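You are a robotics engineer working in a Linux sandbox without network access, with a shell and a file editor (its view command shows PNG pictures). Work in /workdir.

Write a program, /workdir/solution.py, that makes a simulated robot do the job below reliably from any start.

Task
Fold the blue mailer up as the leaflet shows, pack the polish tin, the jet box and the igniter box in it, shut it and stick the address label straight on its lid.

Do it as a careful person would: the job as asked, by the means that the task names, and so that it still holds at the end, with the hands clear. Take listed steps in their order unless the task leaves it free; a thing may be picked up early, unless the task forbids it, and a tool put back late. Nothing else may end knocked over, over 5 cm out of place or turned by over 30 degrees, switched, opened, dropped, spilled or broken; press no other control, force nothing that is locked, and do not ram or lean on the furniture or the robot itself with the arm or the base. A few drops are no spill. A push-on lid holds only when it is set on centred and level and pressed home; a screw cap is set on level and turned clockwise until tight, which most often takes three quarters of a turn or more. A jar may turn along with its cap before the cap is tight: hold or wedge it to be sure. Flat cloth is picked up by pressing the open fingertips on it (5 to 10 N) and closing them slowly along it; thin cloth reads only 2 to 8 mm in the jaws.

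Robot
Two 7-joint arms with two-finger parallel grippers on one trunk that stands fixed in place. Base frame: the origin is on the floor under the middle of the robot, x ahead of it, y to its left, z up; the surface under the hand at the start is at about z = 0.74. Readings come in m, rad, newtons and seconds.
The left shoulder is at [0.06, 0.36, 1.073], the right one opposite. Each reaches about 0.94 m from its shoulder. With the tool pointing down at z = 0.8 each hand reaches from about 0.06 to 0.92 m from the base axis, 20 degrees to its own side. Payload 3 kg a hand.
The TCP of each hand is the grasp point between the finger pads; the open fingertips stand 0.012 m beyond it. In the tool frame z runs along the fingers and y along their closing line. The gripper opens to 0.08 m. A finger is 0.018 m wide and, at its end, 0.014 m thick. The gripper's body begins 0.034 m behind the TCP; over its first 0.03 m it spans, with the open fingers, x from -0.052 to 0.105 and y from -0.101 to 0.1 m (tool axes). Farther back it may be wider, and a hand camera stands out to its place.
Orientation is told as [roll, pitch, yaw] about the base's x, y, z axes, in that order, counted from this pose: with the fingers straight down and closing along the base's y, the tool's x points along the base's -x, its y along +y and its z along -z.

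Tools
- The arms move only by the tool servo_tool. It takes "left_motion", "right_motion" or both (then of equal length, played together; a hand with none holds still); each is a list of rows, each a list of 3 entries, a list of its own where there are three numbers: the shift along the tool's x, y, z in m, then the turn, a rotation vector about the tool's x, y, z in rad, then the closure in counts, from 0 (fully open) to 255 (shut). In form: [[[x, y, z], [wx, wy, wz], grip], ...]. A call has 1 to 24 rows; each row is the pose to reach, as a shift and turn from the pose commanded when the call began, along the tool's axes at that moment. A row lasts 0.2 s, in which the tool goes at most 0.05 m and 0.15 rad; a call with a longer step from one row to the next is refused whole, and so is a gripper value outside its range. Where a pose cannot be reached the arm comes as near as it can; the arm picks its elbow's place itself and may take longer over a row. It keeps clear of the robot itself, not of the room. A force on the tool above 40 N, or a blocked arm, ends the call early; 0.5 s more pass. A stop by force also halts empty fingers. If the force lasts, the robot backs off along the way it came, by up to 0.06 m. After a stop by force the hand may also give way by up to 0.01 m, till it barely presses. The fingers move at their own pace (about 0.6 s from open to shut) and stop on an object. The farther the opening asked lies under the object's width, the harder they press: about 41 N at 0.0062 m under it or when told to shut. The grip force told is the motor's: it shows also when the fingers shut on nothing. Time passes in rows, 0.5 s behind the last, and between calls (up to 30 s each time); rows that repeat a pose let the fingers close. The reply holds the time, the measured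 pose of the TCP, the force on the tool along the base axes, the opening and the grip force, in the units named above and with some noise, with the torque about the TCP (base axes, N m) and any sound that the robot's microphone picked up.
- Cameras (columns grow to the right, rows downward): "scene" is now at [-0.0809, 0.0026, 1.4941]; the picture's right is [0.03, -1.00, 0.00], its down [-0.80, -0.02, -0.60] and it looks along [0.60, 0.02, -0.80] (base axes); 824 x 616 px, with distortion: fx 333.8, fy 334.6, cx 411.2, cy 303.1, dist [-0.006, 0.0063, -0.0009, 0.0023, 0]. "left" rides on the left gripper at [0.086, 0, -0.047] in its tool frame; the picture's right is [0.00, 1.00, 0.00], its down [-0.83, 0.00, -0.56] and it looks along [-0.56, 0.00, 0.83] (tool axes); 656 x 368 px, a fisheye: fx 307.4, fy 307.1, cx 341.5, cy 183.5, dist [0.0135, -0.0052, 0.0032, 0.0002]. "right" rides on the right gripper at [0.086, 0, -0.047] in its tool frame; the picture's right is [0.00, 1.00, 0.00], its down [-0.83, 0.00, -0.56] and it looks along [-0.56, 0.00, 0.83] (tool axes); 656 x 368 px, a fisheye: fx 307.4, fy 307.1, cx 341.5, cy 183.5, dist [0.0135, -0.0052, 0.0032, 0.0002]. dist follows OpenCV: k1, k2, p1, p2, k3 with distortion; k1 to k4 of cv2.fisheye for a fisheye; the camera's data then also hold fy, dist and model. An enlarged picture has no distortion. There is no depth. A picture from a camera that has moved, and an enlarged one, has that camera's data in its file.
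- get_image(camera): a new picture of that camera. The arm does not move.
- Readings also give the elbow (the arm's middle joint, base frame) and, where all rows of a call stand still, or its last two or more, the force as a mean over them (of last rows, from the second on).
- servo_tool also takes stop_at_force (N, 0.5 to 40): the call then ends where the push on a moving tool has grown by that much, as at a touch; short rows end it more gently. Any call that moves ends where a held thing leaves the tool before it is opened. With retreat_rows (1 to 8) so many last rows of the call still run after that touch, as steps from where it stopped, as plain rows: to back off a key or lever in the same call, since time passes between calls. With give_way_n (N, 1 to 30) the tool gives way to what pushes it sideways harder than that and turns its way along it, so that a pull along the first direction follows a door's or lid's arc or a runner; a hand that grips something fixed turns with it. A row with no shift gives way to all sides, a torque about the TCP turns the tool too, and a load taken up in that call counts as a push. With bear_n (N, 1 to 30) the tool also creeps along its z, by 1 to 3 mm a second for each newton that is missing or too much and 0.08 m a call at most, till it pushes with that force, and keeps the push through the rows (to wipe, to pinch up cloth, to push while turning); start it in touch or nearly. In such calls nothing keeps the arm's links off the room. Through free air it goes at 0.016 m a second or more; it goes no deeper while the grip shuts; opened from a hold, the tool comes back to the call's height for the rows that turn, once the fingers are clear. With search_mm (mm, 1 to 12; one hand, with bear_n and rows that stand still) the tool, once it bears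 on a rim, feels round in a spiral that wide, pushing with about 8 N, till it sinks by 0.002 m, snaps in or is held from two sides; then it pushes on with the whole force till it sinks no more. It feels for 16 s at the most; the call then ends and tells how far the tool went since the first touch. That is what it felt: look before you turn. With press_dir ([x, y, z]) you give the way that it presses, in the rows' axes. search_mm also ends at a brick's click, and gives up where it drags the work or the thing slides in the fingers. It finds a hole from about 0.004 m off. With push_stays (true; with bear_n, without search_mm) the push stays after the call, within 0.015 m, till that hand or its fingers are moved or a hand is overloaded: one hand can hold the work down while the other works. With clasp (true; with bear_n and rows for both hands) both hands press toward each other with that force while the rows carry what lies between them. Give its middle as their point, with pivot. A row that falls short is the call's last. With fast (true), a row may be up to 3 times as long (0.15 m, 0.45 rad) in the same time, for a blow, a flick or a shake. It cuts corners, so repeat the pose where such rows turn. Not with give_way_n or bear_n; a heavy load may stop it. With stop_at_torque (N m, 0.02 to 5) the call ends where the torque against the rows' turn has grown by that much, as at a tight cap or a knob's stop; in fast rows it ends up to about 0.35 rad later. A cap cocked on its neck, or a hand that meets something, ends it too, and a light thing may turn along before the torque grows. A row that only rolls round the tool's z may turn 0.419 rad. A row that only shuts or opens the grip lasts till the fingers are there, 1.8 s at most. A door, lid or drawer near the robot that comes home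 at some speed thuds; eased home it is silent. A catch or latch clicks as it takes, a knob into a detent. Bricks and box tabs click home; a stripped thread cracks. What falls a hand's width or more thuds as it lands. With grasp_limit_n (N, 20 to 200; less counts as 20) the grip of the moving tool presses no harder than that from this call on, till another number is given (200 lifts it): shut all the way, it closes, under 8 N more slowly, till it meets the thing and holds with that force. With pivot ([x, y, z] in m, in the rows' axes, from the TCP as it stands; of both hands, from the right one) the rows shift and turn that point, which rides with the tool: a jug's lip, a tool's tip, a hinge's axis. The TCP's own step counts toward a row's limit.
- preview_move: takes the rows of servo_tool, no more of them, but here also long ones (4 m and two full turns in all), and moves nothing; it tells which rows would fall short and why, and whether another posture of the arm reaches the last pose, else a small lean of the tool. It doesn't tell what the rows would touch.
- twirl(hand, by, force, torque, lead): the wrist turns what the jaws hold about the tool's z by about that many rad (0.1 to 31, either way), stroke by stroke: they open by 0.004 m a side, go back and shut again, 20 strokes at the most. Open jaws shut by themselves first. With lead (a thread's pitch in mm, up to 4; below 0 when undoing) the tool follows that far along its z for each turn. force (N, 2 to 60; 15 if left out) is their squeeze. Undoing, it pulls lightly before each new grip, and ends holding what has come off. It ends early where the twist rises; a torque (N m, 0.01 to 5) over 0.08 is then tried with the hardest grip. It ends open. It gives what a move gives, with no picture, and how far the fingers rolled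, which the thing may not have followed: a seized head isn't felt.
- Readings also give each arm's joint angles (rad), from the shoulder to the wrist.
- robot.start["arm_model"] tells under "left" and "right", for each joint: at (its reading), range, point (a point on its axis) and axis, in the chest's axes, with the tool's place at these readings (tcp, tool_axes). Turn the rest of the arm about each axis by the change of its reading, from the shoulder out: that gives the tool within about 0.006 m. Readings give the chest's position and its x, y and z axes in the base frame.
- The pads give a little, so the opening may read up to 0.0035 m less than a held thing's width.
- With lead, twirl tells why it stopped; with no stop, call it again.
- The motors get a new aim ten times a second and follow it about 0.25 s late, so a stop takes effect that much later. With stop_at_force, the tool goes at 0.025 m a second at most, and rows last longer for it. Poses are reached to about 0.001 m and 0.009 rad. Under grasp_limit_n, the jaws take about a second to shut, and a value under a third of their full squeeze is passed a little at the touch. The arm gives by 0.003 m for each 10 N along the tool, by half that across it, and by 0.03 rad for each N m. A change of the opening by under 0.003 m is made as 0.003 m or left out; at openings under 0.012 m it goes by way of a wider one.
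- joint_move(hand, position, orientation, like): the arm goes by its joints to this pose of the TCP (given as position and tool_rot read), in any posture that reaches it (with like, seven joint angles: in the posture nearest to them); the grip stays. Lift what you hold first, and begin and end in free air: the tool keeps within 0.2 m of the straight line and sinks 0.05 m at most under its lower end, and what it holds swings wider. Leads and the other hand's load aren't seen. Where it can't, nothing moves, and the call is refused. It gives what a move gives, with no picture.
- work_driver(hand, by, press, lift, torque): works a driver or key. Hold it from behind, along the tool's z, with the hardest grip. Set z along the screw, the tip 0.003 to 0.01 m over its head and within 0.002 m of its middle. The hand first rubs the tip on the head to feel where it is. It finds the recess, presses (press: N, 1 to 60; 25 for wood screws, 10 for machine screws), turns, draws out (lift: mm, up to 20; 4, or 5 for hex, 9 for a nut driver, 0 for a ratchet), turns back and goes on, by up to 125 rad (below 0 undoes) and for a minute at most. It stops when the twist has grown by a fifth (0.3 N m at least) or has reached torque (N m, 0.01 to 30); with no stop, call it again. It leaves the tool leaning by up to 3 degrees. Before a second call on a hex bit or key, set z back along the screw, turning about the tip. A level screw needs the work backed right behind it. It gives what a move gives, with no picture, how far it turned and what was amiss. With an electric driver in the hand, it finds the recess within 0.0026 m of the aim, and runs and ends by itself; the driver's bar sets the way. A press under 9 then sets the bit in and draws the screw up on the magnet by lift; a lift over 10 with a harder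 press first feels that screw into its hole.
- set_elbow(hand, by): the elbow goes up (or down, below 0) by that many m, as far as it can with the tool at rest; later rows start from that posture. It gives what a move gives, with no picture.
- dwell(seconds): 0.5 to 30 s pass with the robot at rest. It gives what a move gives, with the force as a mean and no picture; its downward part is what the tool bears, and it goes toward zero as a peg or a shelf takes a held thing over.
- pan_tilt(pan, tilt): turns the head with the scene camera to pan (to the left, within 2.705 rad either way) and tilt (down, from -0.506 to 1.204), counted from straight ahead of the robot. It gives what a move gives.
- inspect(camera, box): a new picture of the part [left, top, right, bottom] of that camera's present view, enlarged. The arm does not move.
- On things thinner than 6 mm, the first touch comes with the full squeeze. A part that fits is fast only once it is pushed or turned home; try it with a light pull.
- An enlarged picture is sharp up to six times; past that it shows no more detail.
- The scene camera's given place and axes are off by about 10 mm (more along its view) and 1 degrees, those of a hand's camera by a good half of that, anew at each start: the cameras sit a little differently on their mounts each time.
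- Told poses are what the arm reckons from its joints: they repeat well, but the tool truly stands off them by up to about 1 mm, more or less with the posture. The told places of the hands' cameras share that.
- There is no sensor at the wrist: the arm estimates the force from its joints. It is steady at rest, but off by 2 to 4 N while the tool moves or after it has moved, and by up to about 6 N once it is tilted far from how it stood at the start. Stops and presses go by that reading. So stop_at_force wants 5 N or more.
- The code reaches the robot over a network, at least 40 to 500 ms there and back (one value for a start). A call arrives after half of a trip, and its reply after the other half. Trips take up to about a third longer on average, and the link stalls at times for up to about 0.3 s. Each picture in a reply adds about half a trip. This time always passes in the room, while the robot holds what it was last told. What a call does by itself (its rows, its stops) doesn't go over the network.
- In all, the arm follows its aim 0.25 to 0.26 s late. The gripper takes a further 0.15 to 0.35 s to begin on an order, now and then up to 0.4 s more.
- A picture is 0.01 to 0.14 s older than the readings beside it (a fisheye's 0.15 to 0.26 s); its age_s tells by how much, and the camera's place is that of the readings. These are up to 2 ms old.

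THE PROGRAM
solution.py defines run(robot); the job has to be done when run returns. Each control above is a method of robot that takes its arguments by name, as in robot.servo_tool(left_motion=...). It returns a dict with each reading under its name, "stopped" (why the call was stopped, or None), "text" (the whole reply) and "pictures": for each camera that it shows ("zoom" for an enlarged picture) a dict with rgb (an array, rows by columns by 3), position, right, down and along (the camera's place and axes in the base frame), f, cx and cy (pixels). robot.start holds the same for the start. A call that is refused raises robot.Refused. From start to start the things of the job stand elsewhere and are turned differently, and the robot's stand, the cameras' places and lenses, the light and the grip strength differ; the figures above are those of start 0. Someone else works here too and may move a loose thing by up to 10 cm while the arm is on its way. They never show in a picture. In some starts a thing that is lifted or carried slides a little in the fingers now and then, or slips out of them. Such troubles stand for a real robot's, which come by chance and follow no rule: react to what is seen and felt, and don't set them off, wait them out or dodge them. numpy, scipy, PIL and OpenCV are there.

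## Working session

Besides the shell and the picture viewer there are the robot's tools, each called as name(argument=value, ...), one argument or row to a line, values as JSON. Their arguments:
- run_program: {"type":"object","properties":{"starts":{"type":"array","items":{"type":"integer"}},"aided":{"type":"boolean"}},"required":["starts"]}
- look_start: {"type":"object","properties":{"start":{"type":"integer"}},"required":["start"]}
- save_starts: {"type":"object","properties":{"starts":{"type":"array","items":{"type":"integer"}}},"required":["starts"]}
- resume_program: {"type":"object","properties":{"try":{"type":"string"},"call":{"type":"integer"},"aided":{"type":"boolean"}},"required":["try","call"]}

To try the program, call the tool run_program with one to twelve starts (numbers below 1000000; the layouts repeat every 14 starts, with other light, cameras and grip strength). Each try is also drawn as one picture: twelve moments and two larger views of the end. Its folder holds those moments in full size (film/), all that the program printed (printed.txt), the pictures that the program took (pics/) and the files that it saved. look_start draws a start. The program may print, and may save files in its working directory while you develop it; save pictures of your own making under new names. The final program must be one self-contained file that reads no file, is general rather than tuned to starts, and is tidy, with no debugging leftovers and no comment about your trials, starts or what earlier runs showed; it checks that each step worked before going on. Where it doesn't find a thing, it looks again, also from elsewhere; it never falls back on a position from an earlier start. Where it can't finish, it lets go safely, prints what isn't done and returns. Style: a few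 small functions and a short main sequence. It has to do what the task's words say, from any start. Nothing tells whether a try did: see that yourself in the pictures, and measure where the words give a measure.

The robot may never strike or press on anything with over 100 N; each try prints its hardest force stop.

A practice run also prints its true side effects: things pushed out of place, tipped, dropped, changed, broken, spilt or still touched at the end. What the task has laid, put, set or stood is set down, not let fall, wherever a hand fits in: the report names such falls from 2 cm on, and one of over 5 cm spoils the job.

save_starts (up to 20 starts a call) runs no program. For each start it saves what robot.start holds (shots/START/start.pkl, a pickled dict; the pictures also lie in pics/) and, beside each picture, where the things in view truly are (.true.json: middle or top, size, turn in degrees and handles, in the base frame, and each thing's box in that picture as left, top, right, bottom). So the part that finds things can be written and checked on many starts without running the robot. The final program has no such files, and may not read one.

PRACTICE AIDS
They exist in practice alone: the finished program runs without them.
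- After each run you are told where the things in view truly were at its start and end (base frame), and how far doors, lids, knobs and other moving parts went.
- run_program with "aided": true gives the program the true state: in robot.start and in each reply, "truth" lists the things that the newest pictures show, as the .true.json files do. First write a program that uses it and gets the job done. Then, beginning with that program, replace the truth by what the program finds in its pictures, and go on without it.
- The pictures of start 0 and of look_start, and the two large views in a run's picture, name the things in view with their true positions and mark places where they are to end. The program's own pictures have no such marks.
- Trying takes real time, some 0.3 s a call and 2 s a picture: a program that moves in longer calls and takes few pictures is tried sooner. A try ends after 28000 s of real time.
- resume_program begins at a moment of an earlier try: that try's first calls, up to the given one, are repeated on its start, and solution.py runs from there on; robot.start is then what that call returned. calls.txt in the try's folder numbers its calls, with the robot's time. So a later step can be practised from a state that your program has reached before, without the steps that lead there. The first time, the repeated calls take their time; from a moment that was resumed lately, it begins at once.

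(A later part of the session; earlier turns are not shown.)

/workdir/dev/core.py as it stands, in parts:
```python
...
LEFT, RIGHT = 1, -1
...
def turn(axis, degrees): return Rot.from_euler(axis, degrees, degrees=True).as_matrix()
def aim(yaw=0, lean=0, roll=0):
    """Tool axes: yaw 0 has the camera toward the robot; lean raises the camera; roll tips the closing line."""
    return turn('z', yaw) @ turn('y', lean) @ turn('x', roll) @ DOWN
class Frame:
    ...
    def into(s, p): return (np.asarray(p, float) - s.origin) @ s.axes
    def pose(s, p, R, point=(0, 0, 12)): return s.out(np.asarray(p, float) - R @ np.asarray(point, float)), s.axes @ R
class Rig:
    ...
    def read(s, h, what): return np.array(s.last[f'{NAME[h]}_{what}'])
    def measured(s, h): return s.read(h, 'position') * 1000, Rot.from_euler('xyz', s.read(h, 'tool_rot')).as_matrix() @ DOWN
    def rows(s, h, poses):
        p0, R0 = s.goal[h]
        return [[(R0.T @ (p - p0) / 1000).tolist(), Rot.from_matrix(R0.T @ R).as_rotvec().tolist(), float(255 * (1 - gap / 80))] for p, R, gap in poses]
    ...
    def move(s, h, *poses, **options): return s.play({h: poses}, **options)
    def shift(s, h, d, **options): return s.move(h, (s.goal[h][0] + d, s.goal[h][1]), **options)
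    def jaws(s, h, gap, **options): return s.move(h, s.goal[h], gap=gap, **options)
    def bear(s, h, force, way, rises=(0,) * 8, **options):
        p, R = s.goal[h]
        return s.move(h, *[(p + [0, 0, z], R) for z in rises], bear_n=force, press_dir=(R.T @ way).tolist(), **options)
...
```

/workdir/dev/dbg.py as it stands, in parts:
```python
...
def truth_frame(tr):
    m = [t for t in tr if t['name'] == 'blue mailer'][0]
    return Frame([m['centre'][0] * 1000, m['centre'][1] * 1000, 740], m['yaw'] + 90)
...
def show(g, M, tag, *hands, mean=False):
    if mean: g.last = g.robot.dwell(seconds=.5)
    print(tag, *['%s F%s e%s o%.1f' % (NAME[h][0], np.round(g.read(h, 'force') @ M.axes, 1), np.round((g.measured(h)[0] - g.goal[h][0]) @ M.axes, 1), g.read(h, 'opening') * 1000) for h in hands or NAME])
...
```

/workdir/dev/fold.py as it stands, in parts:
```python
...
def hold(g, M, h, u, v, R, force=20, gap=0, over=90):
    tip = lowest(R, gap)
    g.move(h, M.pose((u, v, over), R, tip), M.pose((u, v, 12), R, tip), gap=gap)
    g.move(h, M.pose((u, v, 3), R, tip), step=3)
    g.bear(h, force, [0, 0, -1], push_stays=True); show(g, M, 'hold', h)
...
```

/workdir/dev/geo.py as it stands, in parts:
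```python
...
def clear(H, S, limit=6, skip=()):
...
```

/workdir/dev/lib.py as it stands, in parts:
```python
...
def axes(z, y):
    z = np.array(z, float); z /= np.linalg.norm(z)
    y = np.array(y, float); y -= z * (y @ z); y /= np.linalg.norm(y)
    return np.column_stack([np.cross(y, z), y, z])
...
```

resume_program(
  try="031_start0",
  call=2,
  aided=true,
)

```text
start 0: the program ran to its end; ended at 23 s after 18 calls; force stops 3, the hardest at 40 N; side effects: kit box is still touched; picture: runs/035_start0/film.png
truly, at the start (base frame, m): blue mailer middle [0.424, 0.026, 0.741], turned -85.0 degrees; polish tin middle [0.383, 0.353, 0.757], turned -48.0 degrees; blue mailer inside top [0.428, 0.027, 0.743], turned -85.0 degrees; jet box middle [0.42, 0.427, 0.757], turned 4.0 degrees; igniter box middle [0.484, 0.385, 0.757], turned -91.0 degrees; address label middle [0.516, -0.352, 0.815], turned -70.0 degrees; spares board middle [0.492, 0.386, 0.744], turned -87.0 degrees; blue mailer back wall middle [0.517, 0.034, 0.741], turned to -0.0 degrees (shut 90.0, open 0.0); blue mailer right back ear middle [0.526, -0.088, 0.741], turned to 0.0 degrees (shut 90.0, open 0.0); blue mailer right outer wall middle [0.435, -0.103, 0.741], turned to 0.0 degrees (shut 90.0, open 0.0); blue mailer right wall top middle [0.438, -0.138, 0.741], turned to 0.0 degrees (shut 90.0, open 0.0); blue mailer right lid wing middle [0.618, -0.069, 0.741], turned to 0.0 degrees (shut 90.0, open 0.0); blue mailer lid middle [0.608, 0.041, 0.741], turned to -0.0 degrees (shut 90.0, open 0.0); blue mailer right inner wall middle [0.44, -0.172, 0.741], turned to 0.0 degrees (shut 90.0, open 0.0); blue mailer front wall middle [0.332, 0.019, 0.741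], turned to 0.0 degrees (shut 90.0, open 0.0); blue mailer right front ear middle [0.343, -0.103, 0.741], turned to -0.0 degrees (shut 90.0, open 0.0)
truly, at the end (base frame, m): blue mailer middle [0.426, 0.027, 0.741], turned -85.0 degrees; polish tin middle [0.383, 0.353, 0.757], turned -48.0 degrees; blue mailer inside top [0.43, 0.027, 0.743], turned -85.0 degrees; jet box middle [0.42, 0.427, 0.757], turned 4.0 degrees; igniter box middle [0.484, 0.385, 0.757], turned -91.0 degrees; address label middle [0.516, -0.352, 0.815], turned -70.0 degrees; blue mailer back wall middle [0.519, 0.034, 0.741], turned to 0.0 degrees (shut 90.0, open 0.0); blue mailer front wall middle [0.333, 0.019, 0.742], turned to 0.0 degrees (shut 90.0, open 0.0); blue mailer left outer wall middle [0.415, 0.156, 0.742], turned to 0.0 degrees (shut 90.0, open 0.0); blue mailer left back ear middle [0.507, 0.156, 0.742], turned to 0.0 degrees (shut 90.0, open 0.0); blue mailer right front ear middle [0.344, -0.103, 0.742], turned to -0.0 degrees (shut 90.0, open 0.0); blue mailer right outer wall middle [0.436, -0.103, 0.742], turned to 0.0 degrees (shut 90.0, open 0.0); blue mailer right back ear middle [0.527, -0.088, 0.742], turned to 0.0 degrees (shut 90.0, open 0.0); blue mailer lid middle [0.61, 0.041, 0.741], turned to -0.0 degrees (shut 90.0, open 0.0); blue mailer left wall top middle [0.413, 0.191, 0.742], turned to -0.0 degrees (shut 90.0, open 0.0); blue mailer left front ear middle [0.325, 0.141, 0.742], turned to 0.0 degrees (shut 90.0, open 0.0)
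truly, parts that move: blue mailer back wall turns from 90 (shut) to 0 (open) degrees: -0 at the start, -0 to -0 on the way, 0 at the end; blue mailer right back ear turns from 90 (shut) to 0 (open) degrees: 0 at the start, 0 to 0 on the way, 0 at the end; blue mailer right outer wall turns from 90 (shut) to 0 (open) degrees: 0 at the start, 0 to 0 on the way, 0 at the end; blue mailer right wall top turns from 90 (shut) to 0 (open) degrees: 0 at the start, 0 to 0 on the way, 0 at the end; blue mailer right lid wing turns from 90 (shut) to 0 (open) degrees: 0 at the start, 0 to 0 on the way, 0 at the end; blue mailer lid turns from 90 (shut) to 0 (open) degrees: -0 at the start, -0 to -0 on the way, -0 at the end; blue mailer right inner wall turns from 90 (shut) to 0 (open) degrees: 0 at the start, 0 to 0 on the way, 0 at the end; blue mailer front wall turns from 90 (shut) to 0 (open) degrees: 0 at the start, 0 to 0 on the way, 0 at the end
hold l F[-5.4  3.1 21.6] e[0. 0. 0.] o80.0
STOPPED stopped in row 14 (right hand): the force on the tool passed its limit at 40 N (the readings are from after the stop) (hand on the other arm); the com
STOPPED stopped in row 8 (right hand): the force on the tool passed its limit at 40 N (the readings are from after the stop) (hand on the other arm); the comm
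STOPPED stopped in row 2 (right hand): the force on the tool passed its limit at 40 N (the readings are from after the stop) (hand on the other arm); the comm
10 l F[-0.5 -1.8 -0.4] e[0. 0. 0.] o80.0 r F[-0.4 -0.2 -0.5] e[-6.1  5.7 64.5] o80.0
  tip [-130.3  -19.3   74.5] back wall=0.0 front wall=0.0 [([0.426, 0.027, 0.741], 0)]
18 l F[-0.6 -1.8 -0.2] e[-0.1 -0.2  0.1] o80.0 r F[-1.4  0.1 -0.9] e[ 8.7  4.7 66.1] o80.0
  tip [-113.7  -20.3   84.1] back wall=0.0 front wall=0.0 [([0.426, 0.027, 0.741], 0)]
26 l F[ 4.3 -1.4  1.7] e[2.4 0.3 1.7] o80.0 r F[-5.2 -0.2 -3.2] e[16.1  4.2 65.1] o79.4
  tip [-103.4  -20.8   91.1] back wall=-0.0 front wall=0.0 [([0.426, 0.027, 0.741], 0)]
34 l F[ 4.4 -1.4  1.6] e[2.4 0.3 1.7] o80.0 r F[-5.2 -0.7 -2.9] e[11.6  4.  57.5] o79.4
  tip [-103.5  -21.    91.5] back wall=-0.0 front wall=0.0 [([0.426, 0.027, 0.741], 0)]
42 l F[ 4.5 -1.4  1.6] e[2.5 0.4 1.7] o80.0 r F[-5.3 -0.2 -3.1] e[ 6.1  4.  50.3] o79.4
  tip [-103.   -21.    92.3] back wall=-0.0 front wall=0.0 [([0.426, 0.027, 0.741], 0)]
OFF right 50.3 0.116
rest l F[ 0.6 -1.6 -0.6] e[ 0.1 -0.   0.2] o80.0 r F[ 1.3 -0.2  0.7] e[0. 0. 0.] o80.0
  tip [-123.9  -18.3   75.2] back wall=0.0 front wall=0.0 [([0.426, 0.027, 0.741], 0)]
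```

```bash
cd /workdir && cat > dev/m.py <<'E'
def run(robot):
    g = Rig(robot); A = RIGHT; B = LEFT; v = -28
    M = truth_frame(robot.get_image(camera='scene')['truth'])
    def at(u, z): return M.pose((u, v, z), turn('y', -2) @ aim(), (-9, 0, 12))
    def arc(z): return at(-61.5 - np.sqrt(63.5 ** 2 - z * z), z)
    def look(tag):
        show(g, M, tag); r = robot.get_image(camera='left'); print('  tip', M.into(g.measured(A)[0] + g.goal[A][1] @ [-9, 0, 12]).round(1), *['%s=%.1f' % (t['name'][12:], t['now']) for t in r['truth'] if t['name'] in ('blue mailer back wall', 'blue mailer front wall')], [(t['centre'], t['tilt']) for t in r['truth'] if t['name'] == 'blue mailer'])
    def push(N, rows):
        ok = g.move(A, *rows, bear_n=N, press_dir=(g.goal[A][1].T @ M.axes[:, 0]).tolist()); g.goal[A] = rows[-1][:2]; assert ok
    hold(g, M, B, 35, B * 10, aim(B * 20, 35), force=22, gap=80, over=150)
    g.move(A, at(-133, 150), at(-133, 9), gap=0)
    g.move(A, at(-132, 8), at(-130, .3), at(-126, .3), step=4)
    push(14, [at(-126, .3)] * 7 + [arc(z) for z in (1, 2, 3, 4, 5, 6)]); look(6)
    push(14, [arc(z) for z in (7, 8, 9, 10)]); look(10)
    for z in (10, 18, 26, 34):
        push(13, [arc(z + k) for k in (2, 4, 6, 8)]); look(z + 8)
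    g.move(A, at(-115, 42), at(-135, 30), step=6); g.goal[A] = g.measured(A); look('rest')
E
./mk dev/fold.py dev/m.py
```

```text
(no output)
```

resume_program(
  try="031_start0",
  call=2,
  aided=true,
)

```text
start 0: the program crashed; ended at 16 s after 7 calls; force stops 1, the hardest at 40 N; side effects: kit box is still touched; picture: runs/036_start0/film.png
truly, at the start (base frame, m): blue mailer middle [0.424, 0.026, 0.741], turned -85.0 degrees; polish tin middle [0.383, 0.353, 0.757], turned -48.0 degrees; blue mailer inside top [0.428, 0.027, 0.743], turned -85.0 degrees; jet box middle [0.42, 0.427, 0.757], turned 4.0 degrees; igniter box middle [0.484, 0.385, 0.757], turned -91.0 degrees; address label middle [0.516, -0.352, 0.815], turned -70.0 degrees; spares board middle [0.492, 0.386, 0.744], turned -87.0 degrees; blue mailer back wall middle [0.517, 0.034, 0.741], turned to -0.0 degrees (shut 90.0, open 0.0); blue mailer right back ear middle [0.526, -0.088, 0.741], turned to 0.0 degrees (shut 90.0, open 0.0); blue mailer right outer wall middle [0.435, -0.103, 0.741], turned to 0.0 degrees (shut 90.0, open 0.0); blue mailer right wall top middle [0.438, -0.138, 0.741], turned to 0.0 degrees (shut 90.0, open 0.0); blue mailer right lid wing middle [0.618, -0.069, 0.741], turned to 0.0 degrees (shut 90.0, open 0.0); blue mailer lid middle [0.608, 0.041, 0.741], turned to -0.0 degrees (shut 90.0, open 0.0); blue mailer right inner wall middle [0.44, -0.172, 0.741], turned to 0.0 degrees (shut 90.0, open 0.0); blue mailer front wall middle [0.332, 0.019, 0.741], turned to 0.0 degrees (shut 90.0, open 0.0); blue mailer right front ear middle [0.343, -0.103, 0.741], turned to -0.0 degrees (shut 90.0, open 0.0)
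truly, at the end (base frame, m): blue mailer middle [0.427, 0.026, 0.741], turned -85.0 degrees; polish tin middle [0.383, 0.353, 0.757], turned -48.0 degrees; blue mailer inside top [0.431, 0.026, 0.743], turned -85.0 degrees; jet box middle [0.42, 0.427, 0.757], turned 4.0 degrees; igniter box middle [0.484, 0.385, 0.757], turned -91.0 degrees; address label middle [0.516, -0.352, 0.815], turned -70.0 degrees; blue mailer front wall middle [0.335, 0.018, 0.742], turned to 0.0 degrees (shut 90.0, open 0.0); blue mailer back wall middle [0.52, 0.034, 0.741], turned to -0.0 degrees (shut 90.0, open 0.0); blue mailer right front ear middle [0.347, -0.104, 0.742], turned to 0.0 degrees (shut 90.0, open 0.0); blue mailer left outer wall middle [0.416, 0.156, 0.742], turned to 0.2 degrees (shut 90.0, open 0.0); blue mailer left back ear middle [0.508, 0.156, 0.742], turned to 0.0 degrees (shut 90.0, open 0.0); blue mailer right outer wall middle [0.439, -0.103, 0.742], turned to 0.0 degrees (shut 90.0, open 0.0); blue mailer right back ear middle [0.529, -0.088, 0.742], turned to 0.0 degrees (shut 90.0, open 0.0); blue mailer lid middle [0.611, 0.042, 0.742], turned to 0.0 degrees (shut 90.0, open 0.0); blue mailer left front ear middle [0.325, 0.14, 0.742], turned to 0.0 degrees (shut 90.0, open 0.0); blue mailer left wall top middle [0.413, 0.19, 0.742], turned to -0.0 degrees (shut 90.0, open 0.0)
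truly, parts that move: blue mailer back wall turns from 90 (shut) to 0 (open) degrees: -0 at the start, -0 to -0 on the way, -0 at the end; blue mailer right back ear turns from 90 (shut) to 0 (open) degrees: 0 at the start, 0 to 0 on the way, 0 at the end; blue mailer right outer wall turns from 90 (shut) to 0 (open) degrees: 0 at the start, 0 to 0 on the way, 0 at the end; blue mailer right wall top turns from 90 (shut) to 0 (open) degrees: 0 at the start, 0 to 0 on the way, -0 at the end; blue mailer right lid wing turns from 90 (shut) to 0 (open) degrees: 0 at the start, 0 to 0 on the way, 0 at the end; blue mailer lid turns from 90 (shut) to 0 (open) degrees: -0 at the start, -0 to -0 on the way, 0 at the end; blue mailer right inner wall turns from 90 (shut) to 0 (open) degrees: 0 at the start, 0 to 0 on the way, 0 at the end; blue mailer front wall turns from 90 (shut) to 0 (open) degrees: 0 at the start, 0 to 0 on the way, 0 at the end
hold l F[-6.3  2.9 22.5] e[0. 0. 0.] o80.0
STOPPED stopped in row 4 (left hand): the force on the tool passed its limit at 40 N (the readings are from after the stop); the commanded pose is now the mea
Traceback (most recent call last):
  File "solution.py", line 139, in run
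    push(14, [at(-126, .3)] * 7 + [arc(z) for z in (1, 2, 3, 4, 5, 6)]); look(6)
    ~~~~^^^^^^^^^^^^^^^^^^^^^^^^^^^^^^^^^^^^^^^^^^^^^^^^^^^^^^^^^^^^^^^
  File "solution.py", line 135, in push
    ok = g.move(A, *rows, bear_n=N, press_dir=(g.goal[A][1].T @ M.axes[:, 0]).tolist()); g.goal[A] = rows[-1][:2]; assert ok
                                                                                                                          ^^
AssertionError
```

```bash
cd /workdir && python3 - <<'E'
s=open('dev/m.py').read()
s=s.replace("force=22","force=17").replace("at(-126, .3), step=4)","at(-126, .3), step=4); g.move(A, at(-120, .3), step=.7); look('touch')").replace("[at(-126, .3)] * 7","[at(-120, .3)] * 5").replace("-61.5 - np.sqrt(63.5","-56.5 - np.sqrt(63.5")
open('dev/m.py','w').write(s)
E
./mk dev/fold.py dev/m.py
```

```text
(no output)
```

resume_program(
  try="031_start0",
  call=2,
  aided=true,
)

```text
start 0: the program ran to its end; ended at 29 s after 22 calls; force stops 0; side effects: kit box is still touched; picture: runs/037_start0/film.png
truly, at the start (base frame, m): blue mailer middle [0.424, 0.026, 0.741], turned -85.0 degrees; polish tin middle [0.383, 0.353, 0.757], turned -48.0 degrees; blue mailer inside top [0.428, 0.027, 0.743], turned -85.0 degrees; jet box middle [0.42, 0.427, 0.757], turned 4.0 degrees; igniter box middle [0.484, 0.385, 0.757], turned -91.0 degrees; address label middle [0.516, -0.352, 0.815], turned -70.0 degrees; spares board middle [0.492, 0.386, 0.744], turned -87.0 degrees; blue mailer back wall middle [0.517, 0.034, 0.741], turned to -0.0 degrees (shut 90.0, open 0.0); blue mailer right back ear middle [0.526, -0.088, 0.741], turned to 0.0 degrees (shut 90.0, open 0.0); blue mailer right outer wall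 middle [0.435, -0.103, 0.741], turned to 0.0 degrees (shut 90.0, open 0.0); blue mailer right wall top middle [0.438, -0.138, 0.741], turned to 0.0 degrees (shut 90.0, open 0.0); blue mailer right lid wing middle [0.618, -0.069, 0.741], turned to 0.0 degrees (shut 90.0, open 0.0); blue mailer lid middle [0.608, 0.041, 0.741], turned to -0.0 degrees (shut 90.0, open 0.0); blue mailer right inner wall middle [0.44, -0.172, 0.741], turned to 0.0 degrees (shut 90.0, open 0.0); blue mailer front wall middle [0.332, 0.019, 0.741], turned to 0.0 degrees (shut 90.0, open 0.0); blue mailer right front ear middle [0.343, -0.103, 0.741], turned to -0.0 degrees (shut 90.0, open 0.0)
truly, at the end (base frame, m): blue mailer middle [0.43, 0.027, 0.741], turned -85.0 degrees; polish tin middle [0.383, 0.353, 0.757], turned -48.0 degrees; blue mailer inside top [0.434, 0.027, 0.743], turned -85.0 degrees; jet box middle [0.42, 0.427, 0.757], turned 4.0 degrees; igniter box middle [0.484, 0.385, 0.757], turned -91.0 degrees; address label middle [0.516, -0.352, 0.815], turned -70.0 degrees; blue mailer front wall middle [0.337, 0.018, 0.742], turned to 0.8 degrees (shut 90.0, open 0.0); blue mailer back wall middle [0.523, 0.035, 0.741], turned to 0.0 degrees (shut 90.0, open 0.0); blue mailer right front ear middle [0.35, -0.104, 0.742], turned to 0.0 degrees (shut 90.0, open 0.0); blue mailer left outer wall middle [0.418, 0.156, 0.742], turned to 0.2 degrees (shut 90.0, open 0.0); blue mailer left back ear middle [0.51, 0.157, 0.742], turned to 0.0 degrees (shut 90.0, open 0.0); blue mailer right outer wall middle [0.442, -0.103, 0.742], turned to 0.0 degrees (shut 90.0, open 0.0); blue mailer right back ear middle [0.532, -0.087, 0.742], turned to 0.0 degrees (shut 90.0, open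 0.0); blue mailer lid middle [0.613, 0.043, 0.742], turned to -0.0 degrees (shut 90.0, open 0.0); blue mailer left front ear middle [0.327, 0.14, 0.742], turned to 0.0 degrees (shut 90.0, open 0.0); blue mailer left wall top middle [0.415, 0.191, 0.742], turned to -0.0 degrees (shut 90.0, open 0.0)
truly, parts that move: blue mailer back wall turns from 90 (shut) to 0 (open) degrees: -0 at the start, -0 to -0 on the way, 0 at the end; blue mailer right back ear turns from 90 (shut) to 0 (open) degrees: 0 at the start, 0 to 0 on the way, 0 at the end; blue mailer right outer wall turns from 90 (shut) to 0 (open) degrees: 0 at the start, 0 to 0 on the way, 0 at the end; blue mailer right wall top turns from 90 (shut) to 0 (open) degrees: 0 at the start, 0 to 0 on the way, -0 at the end; blue mailer right lid wing turns from 90 (shut) to 0 (open) degrees: 0 at the start, 0 to 0 on the way, 0 at the end; blue mailer lid turns from 90 (shut) to 0 (open) degrees: -0 at the start, -0 to -0 on the way, -0 at the end; blue mailer right inner wall turns from 90 (shut) to 0 (open) degrees: 0 at the start, 0 to 0 on the way, 0 at the end; blue mailer front wall turns from 90 (shut) to 0 (open) degrees: 0 at the start, 0 to 3.4 on the way, 0.8 at the end
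hold l F[-5.   1.8 17.3] e[0. 0. 0.] o80.0
touch l F[-0.2  0.7 16.8] e[ 1.5 -0.2  0.1] o80.0 r F[-8.6 -0.7  1.8] e[-2.1  0.3  1.1] o0.0
  tip [-122.1  -27.7    1.4] front wall=-0.0 back wall=0.0 [([0.426, 0.026, 0.741], 0)]
6 l F[ 4.8 -0.3 18.8] e[ 4.5 -0.1  0.1] o80.0 r F[-12.8  -3.1  -0.6] e[ 2.1 -0.4 -0.7] o0.0
  tip [-117.6  -28.4    5.3] front wall=3.4 back wall=0.0 [([0.43, 0.027, 0.741], 0)]
10 l F[ 4.8 -0.8 15.7] e[ 4.5 -0.1  0.2] o80.0 r F[-0.2 -0.3 -0.6] e[11.   0.8  1.7] o0.0
  tip [-108.2  -27.2   11.7] front wall=0.8 back wall=0.0 [([0.43, 0.027, 0.741], 0)]
18 l F[ 4.7 -0.6 15.9] e[ 4.5 -0.1  0.2] o80.0 r F[-1.7  0.4 -0.9] e[23.7  0.5  1.2] o0.0
  tip [-93.7 -27.5  19.2] front wall=0.8 back wall=0.0 [([0.43, 0.027, 0.741], 0)]
26 l F[ 4.6 -0.7 16.1] e[ 4.5 -0.1  0.1] o80.0 r F[-0.4  0.2 -0.4] e[36.2  0.6  1.4] o0.0
  tip [-78.2 -27.4  27.4] front wall=0.8 back wall=0.0 [([0.43, 0.027, 0.741], 0)]
34 l F[ 4.5 -0.3 16.2] e[ 4.4 -0.1  0.1] o80.0 r F[-0.7  0.4 -1.7] e[50.4  0.1  0.7] o0.0
  tip [-59.8 -27.9  34.7] front wall=0.8 back wall=0.0 [([0.43, 0.027, 0.741], 0)]
42 l F[ 5.8 -0.6 17. ] e[4.8 0.1 0.2] o80.0 r F[-10.7   0.6  -2.8] e[60.8  0.5 -1. ] o0.0
  tip [-43.3 -27.5  41. ] back wall=0.0 front wall=0.8 [([0.43, 0.027, 0.741], 0)]
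OFF right 64.4 0.006
rest l F[ 3.8 -0.2 17. ] e[ 4.4 -0.1  0.1] o80.0 r F[0.7 0.2 0.6] e[0. 0. 0.] o0.0
  tip [-70.7 -27.2  30.6] front wall=0.8 back wall=0.0 [([0.43, 0.027, 0.741], 0)]
```

```bash
cd /workdir && cat > dev/m.py <<'E'
def run(robot):
    g = Rig(robot); A = RIGHT; B = LEFT; v = -28
    M = truth_frame(robot.get_image(camera='scene')['truth'])
    def at(u, z): return M.pose((u, v, z), turn('y', -1) @ aim(), (-9, 0, 12))
    def arc(z): return at(-61.5 - np.sqrt(62.5 ** 2 - z * z) + np.interp(z, (0, 15, 40), (7, 9, 6)), z - 1)
    def look(tag):
        show(g, M, tag); r = robot.get_image(camera='left'); print('  tip', M.into(g.measured(A)[0] + g.goal[A][1] @ [-9, 0, 12]).round(1), *['%s=%.1f' % (t['name'][12:], t['now']) for t in r['truth'] if t['name'] in ('blue mailer back wall', 'blue mailer front wall')], [(t['centre'], t['tilt']) for t in r['truth'] if t['name'] == 'blue mailer'])
    hold(g, M, B, 35, B * 10, aim(B * 20, 35), force=17, gap=80, over=150)
    g.move(A, at(-133, 150), at(-133, 9), gap=0)
    g.move(A, at(-130, -1), at(-126, -1), step=4); look('down'); g.move(A, arc(0), step=.7); look('touch')
    for zs in ((1, 2, 3, 4), (5, 6, 7), (8, 9, 10), (12, 14), (16, 18, 20), (23, 26, 29), (32, 36, 40)):
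        g.move(A, *[arc(z) for z in zs]); look(zs[-1])
    g.move(A, at(-115, 36), at(-135, 30), step=6); g.goal[A] = g.measured(A); look('rest')
E
./mk dev/fold.py dev/m.py
```

```text
(no output)
```

resume_program(
  try="031_start0",
  call=2,
  aided=true,
)

```text
start 0: the program ran to its end; ended at 27 s after 25 calls; force stops 1, the hardest at 40 N; side effects: kit box is still touched; picture: runs/038_start0/film.png
truly, at the start (base frame, m): blue mailer middle [0.424, 0.026, 0.741], turned -85.0 degrees; polish tin middle [0.383, 0.353, 0.757], turned -48.0 degrees; blue mailer inside top [0.428, 0.027, 0.743], turned -85.0 degrees; jet box middle [0.42, 0.427, 0.757], turned 4.0 degrees; igniter box middle [0.484, 0.385, 0.757], turned -91.0 degrees; address label middle [0.516, -0.352, 0.815], turned -70.0 degrees; spares board middle [0.492, 0.386, 0.744], turned -87.0 degrees; blue mailer back wall middle [0.517, 0.034, 0.741], turned to -0.0 degrees (shut 90.0, open 0.0); blue mailer right back ear middle [0.526, -0.088, 0.741], turned to 0.0 degrees (shut 90.0, open 0.0); blue mailer right outer wall middle [0.435, -0.103, 0.741], turned to 0.0 degrees (shut 90.0, open 0.0); blue mailer right wall top middle [0.438, -0.138, 0.741], turned to 0.0 degrees (shut 90.0, open 0.0); blue mailer right lid wing middle [0.618, -0.069, 0.741], turned to 0.0 degrees (shut 90.0, open 0.0); blue mailer lid middle [0.608, 0.041, 0.741], turned to -0.0 degrees (shut 90.0, open 0.0); blue mailer right inner wall middle [0.44, -0.172, 0.741], turned to 0.0 degrees (shut 90.0, open 0.0); blue mailer front wall middle [0.332, 0.019, 0.741], turned to 0.0 degrees (shut 90.0, open 0.0); blue mailer right front ear middle [0.343, -0.103, 0.741],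 turned to -0.0 degrees (shut 90.0, open 0.0)
truly, at the end (base frame, m): blue mailer middle [0.432, 0.027, 0.741], turned -85.0 degrees; polish tin middle [0.383, 0.353, 0.757], turned -48.0 degrees; blue mailer inside top [0.436, 0.027, 0.743], turned -85.0 degrees; jet box middle [0.42, 0.427, 0.757], turned 4.0 degrees; igniter box middle [0.484, 0.385, 0.757], turned -91.0 degrees; address label middle [0.516, -0.352, 0.815], turned -70.0 degrees; blue mailer back wall middle [0.524, 0.035, 0.741], turned to 0.0 degrees (shut 90.0, open 0.0); blue mailer front wall middle [0.339, 0.019, 0.742], turned to 0.3 degrees (shut 90.0, open 0.0); blue mailer right front ear middle [0.351, -0.103, 0.742], turned to 0.0 degrees (shut 90.0, open 0.0); blue mailer left outer wall middle [0.42, 0.156, 0.741], turned to -0.0 degrees (shut 90.0, open 0.0); blue mailer left back ear middle [0.512, 0.157, 0.742], turned to 0.0 degrees (shut 90.0, open 0.0); blue mailer right outer wall middle [0.443, -0.103, 0.741], turned to 0.0 degrees (shut 90.0, open 0.0); blue mailer right back ear middle [0.534, -0.087, 0.742], turned to 0.0 degrees (shut 90.0, open 0.0); blue mailer lid middle [0.615, 0.043, 0.741], turned to -0.0 degrees (shut 90.0, open 0.0); blue mailer left wall top middle [0.417, 0.191, 0.741], turned to 0.0 degrees (shut 90.0, open 0.0); blue mailer left front ear middle [0.329, 0.141, 0.742], turned to 0.0 degrees (shut 90.0, open 0.0)
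truly, parts that move: blue mailer back wall turns from 90 (shut) to 0 (open) degrees: -0 at the start, -0 to -0 on the way, 0 at the end; blue mailer right back ear turns from 90 (shut) to 0 (open) degrees: 0 at the start, 0 to 0 on the way, 0 at the end; blue mailer right outer wall turns from 90 (shut) to 0 (open) degrees: 0 at the start, 0 to 0 on the way, 0 at the end; blue mailer right wall top turns from 90 (shut) to 0 (open) degrees: 0 at the start, 0 to 0 on the way, -0 at the end; blue mailer right lid wing turns from 90 (shut) to 0 (open) degrees: 0 at the start, 0 to 0 on the way, 0 at the end; blue mailer lid turns from 90 (shut) to 0 (open) degrees: -0 at the start, -0 to -0 on the way, -0 at the end; blue mailer right inner wall turns from 90 (shut) to 0 (open) degrees: 0 at the start, 0 to 0 on the way, 0 at the end; blue mailer front wall turns from 90 (shut) to 0 (open) degrees: 0 at the start, 0 to 0.3 on the way, 0.3 at the end
hold l F[-5.1  2.8 17.7] e[0. 0. 0.] o80.0
down l F[-4.9  2.3 17.3] e[ 0.1 -0.1  0. ] o80.0 r F[-3.1 -0.1  2.3] e[0.1 0.8 1.6] o0.0
  tip [-125.9  -27.2    0.6] front wall=-0.0 back wall=0.0 [([0.425, 0.026, 0.741], 0)]
STOPPED stopped in row 3 (right hand): the force on the tool passed its limit at 40 N (the readings are from after the stop); the commanded pose is now the me
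touch l F[-0.1 -1.5  1. ] e[0. 0. 0.] o80.0 r F[-1.  -0.8  2.7] e[0. 0. 0.] o9.4
  tip [-124.8  -27.2    0.5] front wall=-0.0 back wall=0.0 [([0.425, 0.026, 0.741], 0)]
4 l F[ 0.5 -1.4  0.1] e[ 0.2 -0.  -0.1] o80.0 r F[-0.3 -0.1 -0.5] e[-0.5  0.5 -0.2] o0.0
  tip [-116.9  -27.5    2.8] front wall=0.3 back wall=-0.0 [([0.431, 0.027, 0.741], 0)]
7 l F[ 0.4 -1.5  0.3] e[ 0.2 -0.  -0.1] o80.0 r F[-0.5  0.3 -1.5] e[ 0.4  0.3 -0. ] o0.0
  tip [-115.3  -27.7    6. ] front wall=0.3 back wall=0.0 [([0.432, 0.027, 0.741], 0)]
10 l F[ 0.3 -1.6  0.2] e[ 0.2 -0.  -0.1] o80.0 r F[ 0.1  0.1 -0.4] e[-0.3  0.1 -0.1] o0.0
  tip [-115.2  -27.9    8.9] front wall=0.3 back wall=-0.0 [([0.432, 0.027, 0.741], 0)]
14 l F[ 0.  -1.8  0.4] e[ 0.1 -0.  -0.1] o80.0 r F[-0.3 -0.1  0.4] e[ 0.2  0.2 -0.2] o0.0
  tip [-113.4  -27.8   12.8] front wall=0.3 back wall=-0.0 [([0.432, 0.027, 0.741], 0)]
20 l F[ 0.1 -1.8  0. ] e[ 0.1 -0.  -0.1] o80.0 r F[ 0.3  0.4 -0.5] e[ 0.3 -0.2  0.1] o0.0
  tip [-112.   -28.2   19.1] front wall=0.3 back wall=0.0 [([0.432, 0.027, 0.741], 0)]
29 l F[ 0.1 -1.5 -0.4] e[ 0.1 -0.  -0.1] o80.0 r F[ 0.2 -0.2 -0.3] e[-0.1 -0.3  0.6] o0.0
  tip [-109.6  -28.3   28.6] front wall=0.3 back wall=0.0 [([0.432, 0.027, 0.741], 0)]
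40 l F[-0.1 -1.3  0.4] e[ 0.1 -0.  -0.1] o80.0 r F[-0.   0.6 -0.6] e[-0.1  0.3  0.6] o0.0
  tip [-103.6  -27.7   39.6] front wall=0.3 back wall=0.0 [([0.432, 0.027, 0.741], 0)]
rest l F[ 0.2 -1.7 -0.3] e[ 0.1 -0.  -0.1] o80.0 r F[ 1.7 -0.8  0.7] e[0. 0. 0.] o0.0
  tip [-135.5  -27.9   30.4] back wall=0.0 front wall=0.3 [([0.432, 0.027, 0.741], 0)]
```

```bash
cd /workdir && cat > dev/m.py <<'E'
def run(robot):
    g = Rig(robot); A = RIGHT; B = LEFT; v = -28
    M = truth_frame(robot.get_image(camera='scene')['truth'])
    def at(u, z, roll): return M.pose((u, v, z), turn('y', -roll) @ aim(), (-9, 0, 12))
    g.move(A, at(-135, 9, 1), gap=0)
    for gap, z, roll in ((0, -1, 1), (0, -1, 1), (0, -1, 3), (14, -1, 1), (14, -1, 1), (14, -1, 3), (0, 0, 1), (14, 0, 1), (14, -2, 2), (0, -2, 2)):
        g.move(A, at(-134, 9, roll), gap=gap); g.jaws(A, gap); g.goal[A] = g.measured(A)
        g.move(A, at(-131, z, roll), at(-127, z, roll), step=4); show(g, M, 'down %s' % ((gap, z, roll),), A)
        ok = g.move(A, at(-119, z, roll), step=.7); show(g, M, '   in', A, B)
        g.move(A, at(-130, 3, roll), step=4)
        g.shift(B, [0, 0, 6], step=3); g.goal[B] = g.measured(B); g.shift(B, [0, 0, -4], step=2); g.bear(B, 17, [0, 0, -1], push_stays=True)
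        M = truth_frame(robot.get_image(camera='left')['truth'])
E
./mk dev/fold.py dev/m.py; cat runs/038_start0/calls.txt | head -9; grep -v '^ ' runs/038_start0/printed.txt | grep STOPPED
```

```text
1 2.2 s servo_tool
2 3.7 s servo_tool
3 3.8 s get_image
4 6.8 s servo_tool
5 8.0 s servo_tool
6 10.1 s servo_tool
7 13.3 s servo_tool
8 14.7 s servo_tool
9 14.7 s get_image
STOPPED stopped in row 3 (right hand): the force on the tool passed its limit at 40 N (the readings are from after the stop); the commanded pose is now the me
```

resume_program(
  try="038_start0",
  call=7,
  aided=true,
)

```text
start 0: the program ran to its end; ended at 126 s after 92 calls; force stops 13, the hardest at 40 N; side effects: kit box is still touched; picture: runs/039_start0/film.png
truly, at the start (base frame, m): blue mailer middle [0.424, 0.026, 0.741], turned -85.0 degrees; polish tin middle [0.383, 0.353, 0.757], turned -48.0 degrees; blue mailer inside top [0.428, 0.027, 0.743], turned -85.0 degrees; jet box middle [0.42, 0.427, 0.757], turned 4.0 degrees; igniter box middle [0.484, 0.385, 0.757], turned -91.0 degrees; address label middle [0.516, -0.352, 0.815], turned -70.0 degrees; spares board middle [0.492, 0.386, 0.744], turned -87.0 degrees; blue mailer back wall middle [0.517, 0.034, 0.741], turned to -0.0 degrees (shut 90.0, open 0.0); blue mailer right back ear middle [0.526, -0.088, 0.741], turned to 0.0 degrees (shut 90.0, open 0.0); blue mailer right outer wall middle [0.435, -0.103, 0.741], turned to 0.0 degrees (shut 90.0, open 0.0); blue mailer right wall top middle [0.438, -0.138, 0.741], turned to 0.0 degrees (shut 90.0, open 0.0); blue mailer right lid wing middle [0.618, -0.069, 0.741], turned to 0.0 degrees (shut 90.0, open 0.0); blue mailer lid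 middle [0.608, 0.041, 0.741], turned to -0.0 degrees (shut 90.0, open 0.0); blue mailer right inner wall middle [0.44, -0.172, 0.741], turned to 0.0 degrees (shut 90.0, open 0.0); blue mailer front wall middle [0.332, 0.019, 0.741], turned to 0.0 degrees (shut 90.0, open 0.0); blue mailer right front ear middle [0.343, -0.103, 0.741], turned to -0.0 degrees (shut 90.0, open 0.0)
truly, at the end (base frame, m): blue mailer middle [0.436, 0.026, 0.741], turned -84.0 degrees; polish tin middle [0.383, 0.353, 0.757], turned -48.0 degrees; blue mailer inside top [0.44, 0.027, 0.743], turned -84.0 degrees; jet box middle [0.42, 0.427, 0.757], turned 4.0 degrees; igniter box middle [0.484, 0.385, 0.757], turned -91.0 degrees; address label middle [0.516, -0.352, 0.815], turned -70.0 degrees; blue mailer front wall middle [0.344, 0.017, 0.742], turned to 0.0 degrees (shut 90.0, open 0.0); blue mailer back wall middle [0.529, 0.035, 0.741], turned to 0.0 degrees (shut 90.0, open 0.0); blue mailer right front ear middle [0.357, -0.105, 0.742], turned to 0.0 degrees (shut 90.0, open 0.0); blue mailer left outer wall middle [0.424, 0.156, 0.742], turned to 0.0 degrees (shut 90.0, open 0.0); blue mailer left back ear middle [0.516, 0.157, 0.742], turned to 0.0 degrees (shut 90.0, open 0.0); blue mailer right outer wall middle [0.449, -0.103, 0.742], turned to 0.0 degrees (shut 90.0, open 0.0); blue mailer right back ear middle [0.539, -0.087, 0.742], turned to 0.0 degrees (shut 90.0, open 0.0); blue mailer left front ear middle [0.333, 0.139, 0.742], turned to 0.0 degrees (shut 90.0, open 0.0); blue mailer left wall top middle [0.42, 0.19, 0.742], turned to -0.0 degrees (shut 90.0, open 0.0); blue mailer lid middle [0.62, 0.044, 0.742], turned to -0.0 degrees (shut 90.0, open 0.0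)
truly, parts that move: blue mailer back wall turns from 90 (shut) to 0 (open) degrees: -0 at the start, -0 to -0 on the way, 0 at the end; blue mailer right back ear turns from 90 (shut) to 0 (open) degrees: 0 at the start, 0 to 0 on the way, 0 at the end; blue mailer right outer wall turns from 90 (shut) to 0 (open) degrees: 0 at the start, 0 to 0 on the way, 0 at the end; blue mailer right wall top turns from 90 (shut) to 0 (open) degrees: 0 at the start, 0 to 0 on the way, -0 at the end; blue mailer right lid wing turns from 90 (shut) to 0 (open) degrees: 0 at the start, 0 to 0 on the way, 0 at the end; blue mailer lid turns from 90 (shut) to 0 (open) degrees: -0 at the start, -0 to -0 on the way, -0 at the end; blue mailer right inner wall turns from 90 (shut) to 0 (open) degrees: 0 at the start, 0 to 0 on the way, 0 at the end; blue mailer front wall turns from 90 (shut) to 0 (open) degrees: 0 at the start, 0 to 0.2 on the way, 0 at the end
.1  6.4] e[-1.1  0.6  2.4] o0.0 l F[-0.6 -1.2 -0.2] e[-0.1 -0.1  0. ] o80.0
STOPPED stopped in row 4 (right hand): the force on the tool passed its limit at 40 N (the readings are from after the stop); the commanded pose is now the me
down (14, -1, 1) r F[0.1 0.5 1.4] e[0. 0. 0.] o13.9
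STOPPED stopped in row 11 (right hand): the force on the tool passed its limit at 40 N (the readings are from after the stop); the commanded pose is now the m
   in r F[ 0.8 -1.  -0.3] e[0. 0. 0.] o14.0 l F[-0.7 -0.5  0.6] e[0. 0. 0.] o80.0
down (14, -1, 1) r F[-5.2 -1.3  6.1] e[-2.   0.3  1.7] o14.0
STOPPED stopped in row 3 (right hand): the force on the tool passed its limit at 40 N (the readings are from after the stop); the commanded pose is now the me
   in r F[ 1.2 -0.5  2.5] e[0. 0. 0.] o14.0 l F[-0.1 -0.3  0.8] e[0. 0. 0.] o80.0
STOPPED stopped in row 4 (right hand): the force on the tool passed its limit at 40 N (the readings are from after the stop); the commanded pose is now the me
down (14, -1, 3) r F[ 1.2 -0.7  0.5] e[0. 0. 0.] o14.0
STOPPED stopped in row 12 (right hand): the force on the tool passed its limit at 40 N (the readings are from after the stop); the commanded pose is now the m
   in r F[-0.1  0.   1.4] e[0. 0. 0.] o14.0 l F[-1.1 -1.3  1.7] e[0. 0. 0.] o80.0
down (0, 0, 1) r F[-0.5  0.5  0.9] e[-0.6 -0.1  0.9] o0.0
   in r F[-8.7 -2.2  2.5] e[-2.7 -0.6  0.6] o0.0 l F[-1.1  1.1 16.5] e[ 1.9 -0.6  0.1] o80.0
STOPPED stopped in row 4 (right hand): the force on the tool passed its limit at 40 N (the readings are from after the stop); the commanded pose is now the me
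down (14, 0, 1) r F[0.1 0.1 1. ] e[0. 0. 0.] o14.0
   in r F[-2.  -0.9  3.8] e[-0.3 -0.1  0.8] o14.0 l F[ 0.2 -1.3  0.7] e[-0.  -0.1  0.1] o80.0
STOPPED stopped in row 4 (right hand): the force on the tool passed its limit at 40 N (the readings are from after the stop); the commanded pose is now the me
down (14, -2, 2) r F[ 0.4 -0.5  1.2] e[0. 0. 0.] o14.0
STOPPED stopped in row 7 (right hand): the force on the tool passed its limit at 40 N (the readings are from after the stop); the commanded pose is now the me
   in r F[-0.5  0.2  0.6] e[0. 0. 0.] o14.0 l F[-1.1 -1.   0.6] e[0. 0. 0.] o80.0
STOPPED stopped in row 4 (right hand): the force on the tool passed its limit at 40 N (the readings are from after the stop); the commanded pose is now the me
down (0, -2, 2) r F[3.2 0.3 2.9] e[0. 0. 0.] o0.0
   in r F[-20.7  -4.1  24.4] e[-7.9  0.2  2.8] o0.0 l F[-0.4 -1.   1. ] e[-0.8 -0.7  0.1] o80.0
```

```bash
cd /workdir
cat > dev/m.py <<'E'
def run(robot):
    g = Rig(robot); A = RIGHT; B = LEFT; v = -28
    M = truth_frame(robot.get_image(camera='scene')['truth'])
    def at(u, z): return M.pose((u, v, z), turn('y', -1) @ aim(), (-9, 0, 12))
    tip = lambda: M.into(g.measured(A)[0] + g.measured(A)[1] @ [-9, 0, 12])
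    def look(tag):
        show(g, M, tag); r = robot.get_image(camera='left'); print('  tip', tip().round(1), *['%s=%.1f' % (t['name'][12:], t['now']) for t in r['truth'] if t['name'] in ('blue mailer back wall', 'blue mailer front wall')], [(t['centre'], t['tilt']) for t in r['truth'] if t['name'] == 'blue mailer'])
    g.move(A, at(-128, 9), gap=0); g.move(A, at(-128, -1.5), step=2); look('table'); z0 = tip()[2] + .5
    g.move(A, at(-128, z0)); look('clear'); z0 += z0 - tip()[2]
    def arc(z): return at(-61.5 - np.sqrt(62.5 ** 2 - z * z) + np.interp(z, (0, 15, 40), (4, 5, 5)), z + z0)
    g.move(A, at(-128, z0), arc(0), step=1); look('touch')
    for zs in ((1, 2, 3, 4), (5, 6, 7), (8, 9, 10), (12, 14), (16, 18, 20), (23, 26, 29), (32, 36, 40)):
        g.move(A, *[arc(z) for z in zs]); look(zs[-1])
    g.move(A, at(-115, 36), at(-135, 30), step=6); g.goal[A] = g.measured(A); look('rest')
E
./mk dev/fold.py dev/m.py
```

```text
(no output)
```

resume_program(
  try="038_start0",
  call=7,
  aided=true,
)

```text
start 0: the program ran to its end; ended at 30 s after 24 calls; force stops 0; side effects: kit box is still touched; picture: runs/040_start0/film.png
truly, at the start (base frame, m): blue mailer middle [0.424, 0.026, 0.741], turned -85.0 degrees; polish tin middle [0.383, 0.353, 0.757], turned -48.0 degrees; blue mailer inside top [0.428, 0.027, 0.743], turned -85.0 degrees; jet box middle [0.42, 0.427, 0.757], turned 4.0 degrees; igniter box middle [0.484, 0.385, 0.757], turned -91.0 degrees; address label middle [0.516, -0.352, 0.815], turned -70.0 degrees; spares board middle [0.492, 0.386, 0.744], turned -87.0 degrees; blue mailer back wall middle [0.517, 0.034, 0.741], turned to -0.0 degrees (shut 90.0, open 0.0); blue mailer right back ear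 middle [0.526, -0.088, 0.741], turned to 0.0 degrees (shut 90.0, open 0.0); blue mailer right outer wall middle [0.435, -0.103, 0.741], turned to 0.0 degrees (shut 90.0, open 0.0); blue mailer right wall top middle [0.438, -0.138, 0.741], turned to 0.0 degrees (shut 90.0, open 0.0); blue mailer right lid wing middle [0.618, -0.069, 0.741], turned to 0.0 degrees (shut 90.0, open 0.0); blue mailer lid middle [0.608, 0.041, 0.741], turned to -0.0 degrees (shut 90.0, open 0.0); blue mailer right inner wall middle [0.44, -0.172, 0.741], turned to 0.0 degrees (shut 90.0, open 0.0); blue mailer front wall middle [0.332, 0.019, 0.741], turned to 0.0 degrees (shut 90.0, open 0.0); blue mailer right front ear middle [0.343, -0.103, 0.741], turned to -0.0 degrees (shut 90.0, open 0.0)
truly, at the end (base frame, m): blue mailer middle [0.428, 0.026, 0.741], turned -85.0 degrees; polish tin middle [0.383, 0.353, 0.757], turned -48.0 degrees; blue mailer inside top [0.432, 0.026, 0.743], turned -85.0 degrees; jet box middle [0.42, 0.427, 0.757], turned 4.0 degrees; igniter box middle [0.484, 0.385, 0.757], turned -91.0 degrees; address label middle [0.516, -0.352, 0.815], turned -70.0 degrees; blue mailer back wall middle [0.521, 0.034, 0.741], turned to 0.0 degrees (shut 90.0, open 0.0); blue mailer front wall middle [0.335, 0.018, 0.742], turned to 0.8 degrees (shut 90.0, open 0.0); blue mailer right front ear middle [0.346, -0.103, 0.742], turned to 0.0 degrees (shut 90.0, open 0.0); blue mailer left outer wall middle [0.417, 0.156, 0.742], turned to 0.1 degrees (shut 90.0, open 0.0); blue mailer left back ear middle [0.509, 0.156, 0.742], turned to 0.0 degrees (shut 90.0, open 0.0); blue mailer right outer wall middle [0.438, -0.103, 0.742], turned to 0.0 degrees (shut 90.0,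 open 0.0); blue mailer right back ear middle [0.529, -0.088, 0.742], turned to 0.0 degrees (shut 90.0, open 0.0); blue mailer lid middle [0.612, 0.041, 0.742], turned to -0.0 degrees (shut 90.0, open 0.0); blue mailer left wall top middle [0.414, 0.19, 0.742], turned to -0.0 degrees (shut 90.0, open 0.0); blue mailer left front ear middle [0.326, 0.141, 0.742], turned to 0.0 degrees (shut 90.0, open 0.0)
truly, parts that move: blue mailer back wall turns from 90 (shut) to 0 (open) degrees: -0 at the start, -0 to -0 on the way, 0 at the end; blue mailer right back ear turns from 90 (shut) to 0 (open) degrees: 0 at the start, 0 to 0 on the way, 0 at the end; blue mailer right outer wall turns from 90 (shut) to 0 (open) degrees: 0 at the start, 0 to 0 on the way, 0 at the end; blue mailer right wall top turns from 90 (shut) to 0 (open) degrees: 0 at the start, 0 to 0 on the way, 0 at the end; blue mailer right lid wing turns from 90 (shut) to 0 (open) degrees: 0 at the start, 0 to 0 on the way, 0 at the end; blue mailer lid turns from 90 (shut) to 0 (open) degrees: -0 at the start, -0 to -0 on the way, -0 at the end; blue mailer right inner wall turns from 90 (shut) to 0 (open) degrees: 0 at the start, 0 to 0 on the way, 0 at the end; blue mailer front wall turns from 90 (shut) to 0 (open) degrees: 0 at the start, 0 to 2.7 on the way, 0.8 at the end
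table l F[-4.9  2.8 17.6] e[ 0.1 -0.  -0.1] o80.0 r F[-0.6 -2.3  6.8] e[ 0.9 -0.2  2.1] o0.0
  tip [-127.1  -28.2    0.6] front wall=-0.0 back wall=0.0 [([0.425, 0.026, 0.741], 0)]
clear l F[-4.9  2.6 17.5] e[ 0.1 -0.  -0.1] o80.0 r F[ 0.5 -1.   1. ] e[ 0.6 -0.2 -0.5] o0.0
  tip [-127.4  -28.2    0.6] front wall=-0.0 back wall=0.0 [([0.425, 0.026, 0.741], 0)]
touch l F[-1.1  0.8 15.7] e[ 1.7 -0.2  0. ] o80.0 r F[-8.   0.3  2.4] e[-2.8 -0.8  0. ] o0.0
  tip [-122.9  -28.8    1.5] front wall=-0.0 back wall=0.0 [([0.426, 0.026, 0.741], 0)]
4 l F[-1.4  0.8 16.2] e[ 2.2 -0.6  0.1] o80.0 r F[-6.1 -1.2 -1.3] e[-2.5 -0.8 -1. ] o0.0
  tip [-122.2  -28.8    4.5] front wall=2.7 back wall=0.0 [([0.427, 0.026, 0.741], 0)]
7 l F[ 0.1  0.1 17.5] e[ 2.7 -0.6  0.1] o80.0 r F[0.  0.4 0.2] e[0.9 0.1 0. ] o0.0
  tip [-118.2  -27.9    8.5] front wall=0.8 back wall=0.0 [([0.428, 0.026, 0.741], 0)]
10 l F[ 0.2 -0.2 17.1] e[ 2.7 -0.6  0.1] o80.0 r F[-0.3 -0.6  0.1] e[ 0.9 -0.8  0.4] o0.0
  tip [-117.6  -28.8   12. ] front wall=0.8 back wall=0.0 [([0.428, 0.026, 0.741], 0)]
14 l F[ 0.   0.4 17.6] e[ 2.7 -0.6  0.1] o80.0 r F[ 0.5 -1.  -0.2] e[ 1.  -0.5  0. ] o0.0
  tip [-116.5  -28.5   15.6] front wall=0.8 back wall=0.0 [([0.428, 0.026, 0.741], 0)]
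20 l F[ 0.2  0.2 17. ] e[ 2.7 -0.6  0.1] o80.0 r F[-0.  -0.4 -0.9] e[ 0.4 -0.5  0.5] o0.0
  tip [-115.4  -28.4   22.1] front wall=0.8 back wall=0.0 [([0.428, 0.026, 0.741], 0)]
29 l F[ 0.   0.4 17.3] e[ 2.7 -0.6  0.1] o80.0 r F[ 0.6 -1.5 -1.3] e[ 1.1 -0.6  0. ] o0.0
  tip [-110.7  -28.6   30.6] front wall=0.8 back wall=0.0 [([0.428, 0.026, 0.741], 0)]
40 l F[ 0.2  0.3 17. ] e[ 2.7 -0.6  0.1] o80.0 r F[-1.  -1.2 -1. ] e[ 0.6 -1.4  0. ] o0.0
  tip [-103.9  -29.4   41.6] back wall=0.0 front wall=0.8 [([0.428, 0.026, 0.741], 0)]
rest l F[ 0.1 -0.1 17.1] e[ 2.7 -0.6  0.1] o80.0 r F[1.1 0.2 0. ] e[0. 0. 0.] o0.0
  tip [-134.6  -27.8   30.6] back wall=0.0 front wall=0.8 [([0.428, 0.026, 0.741], 0)]
```

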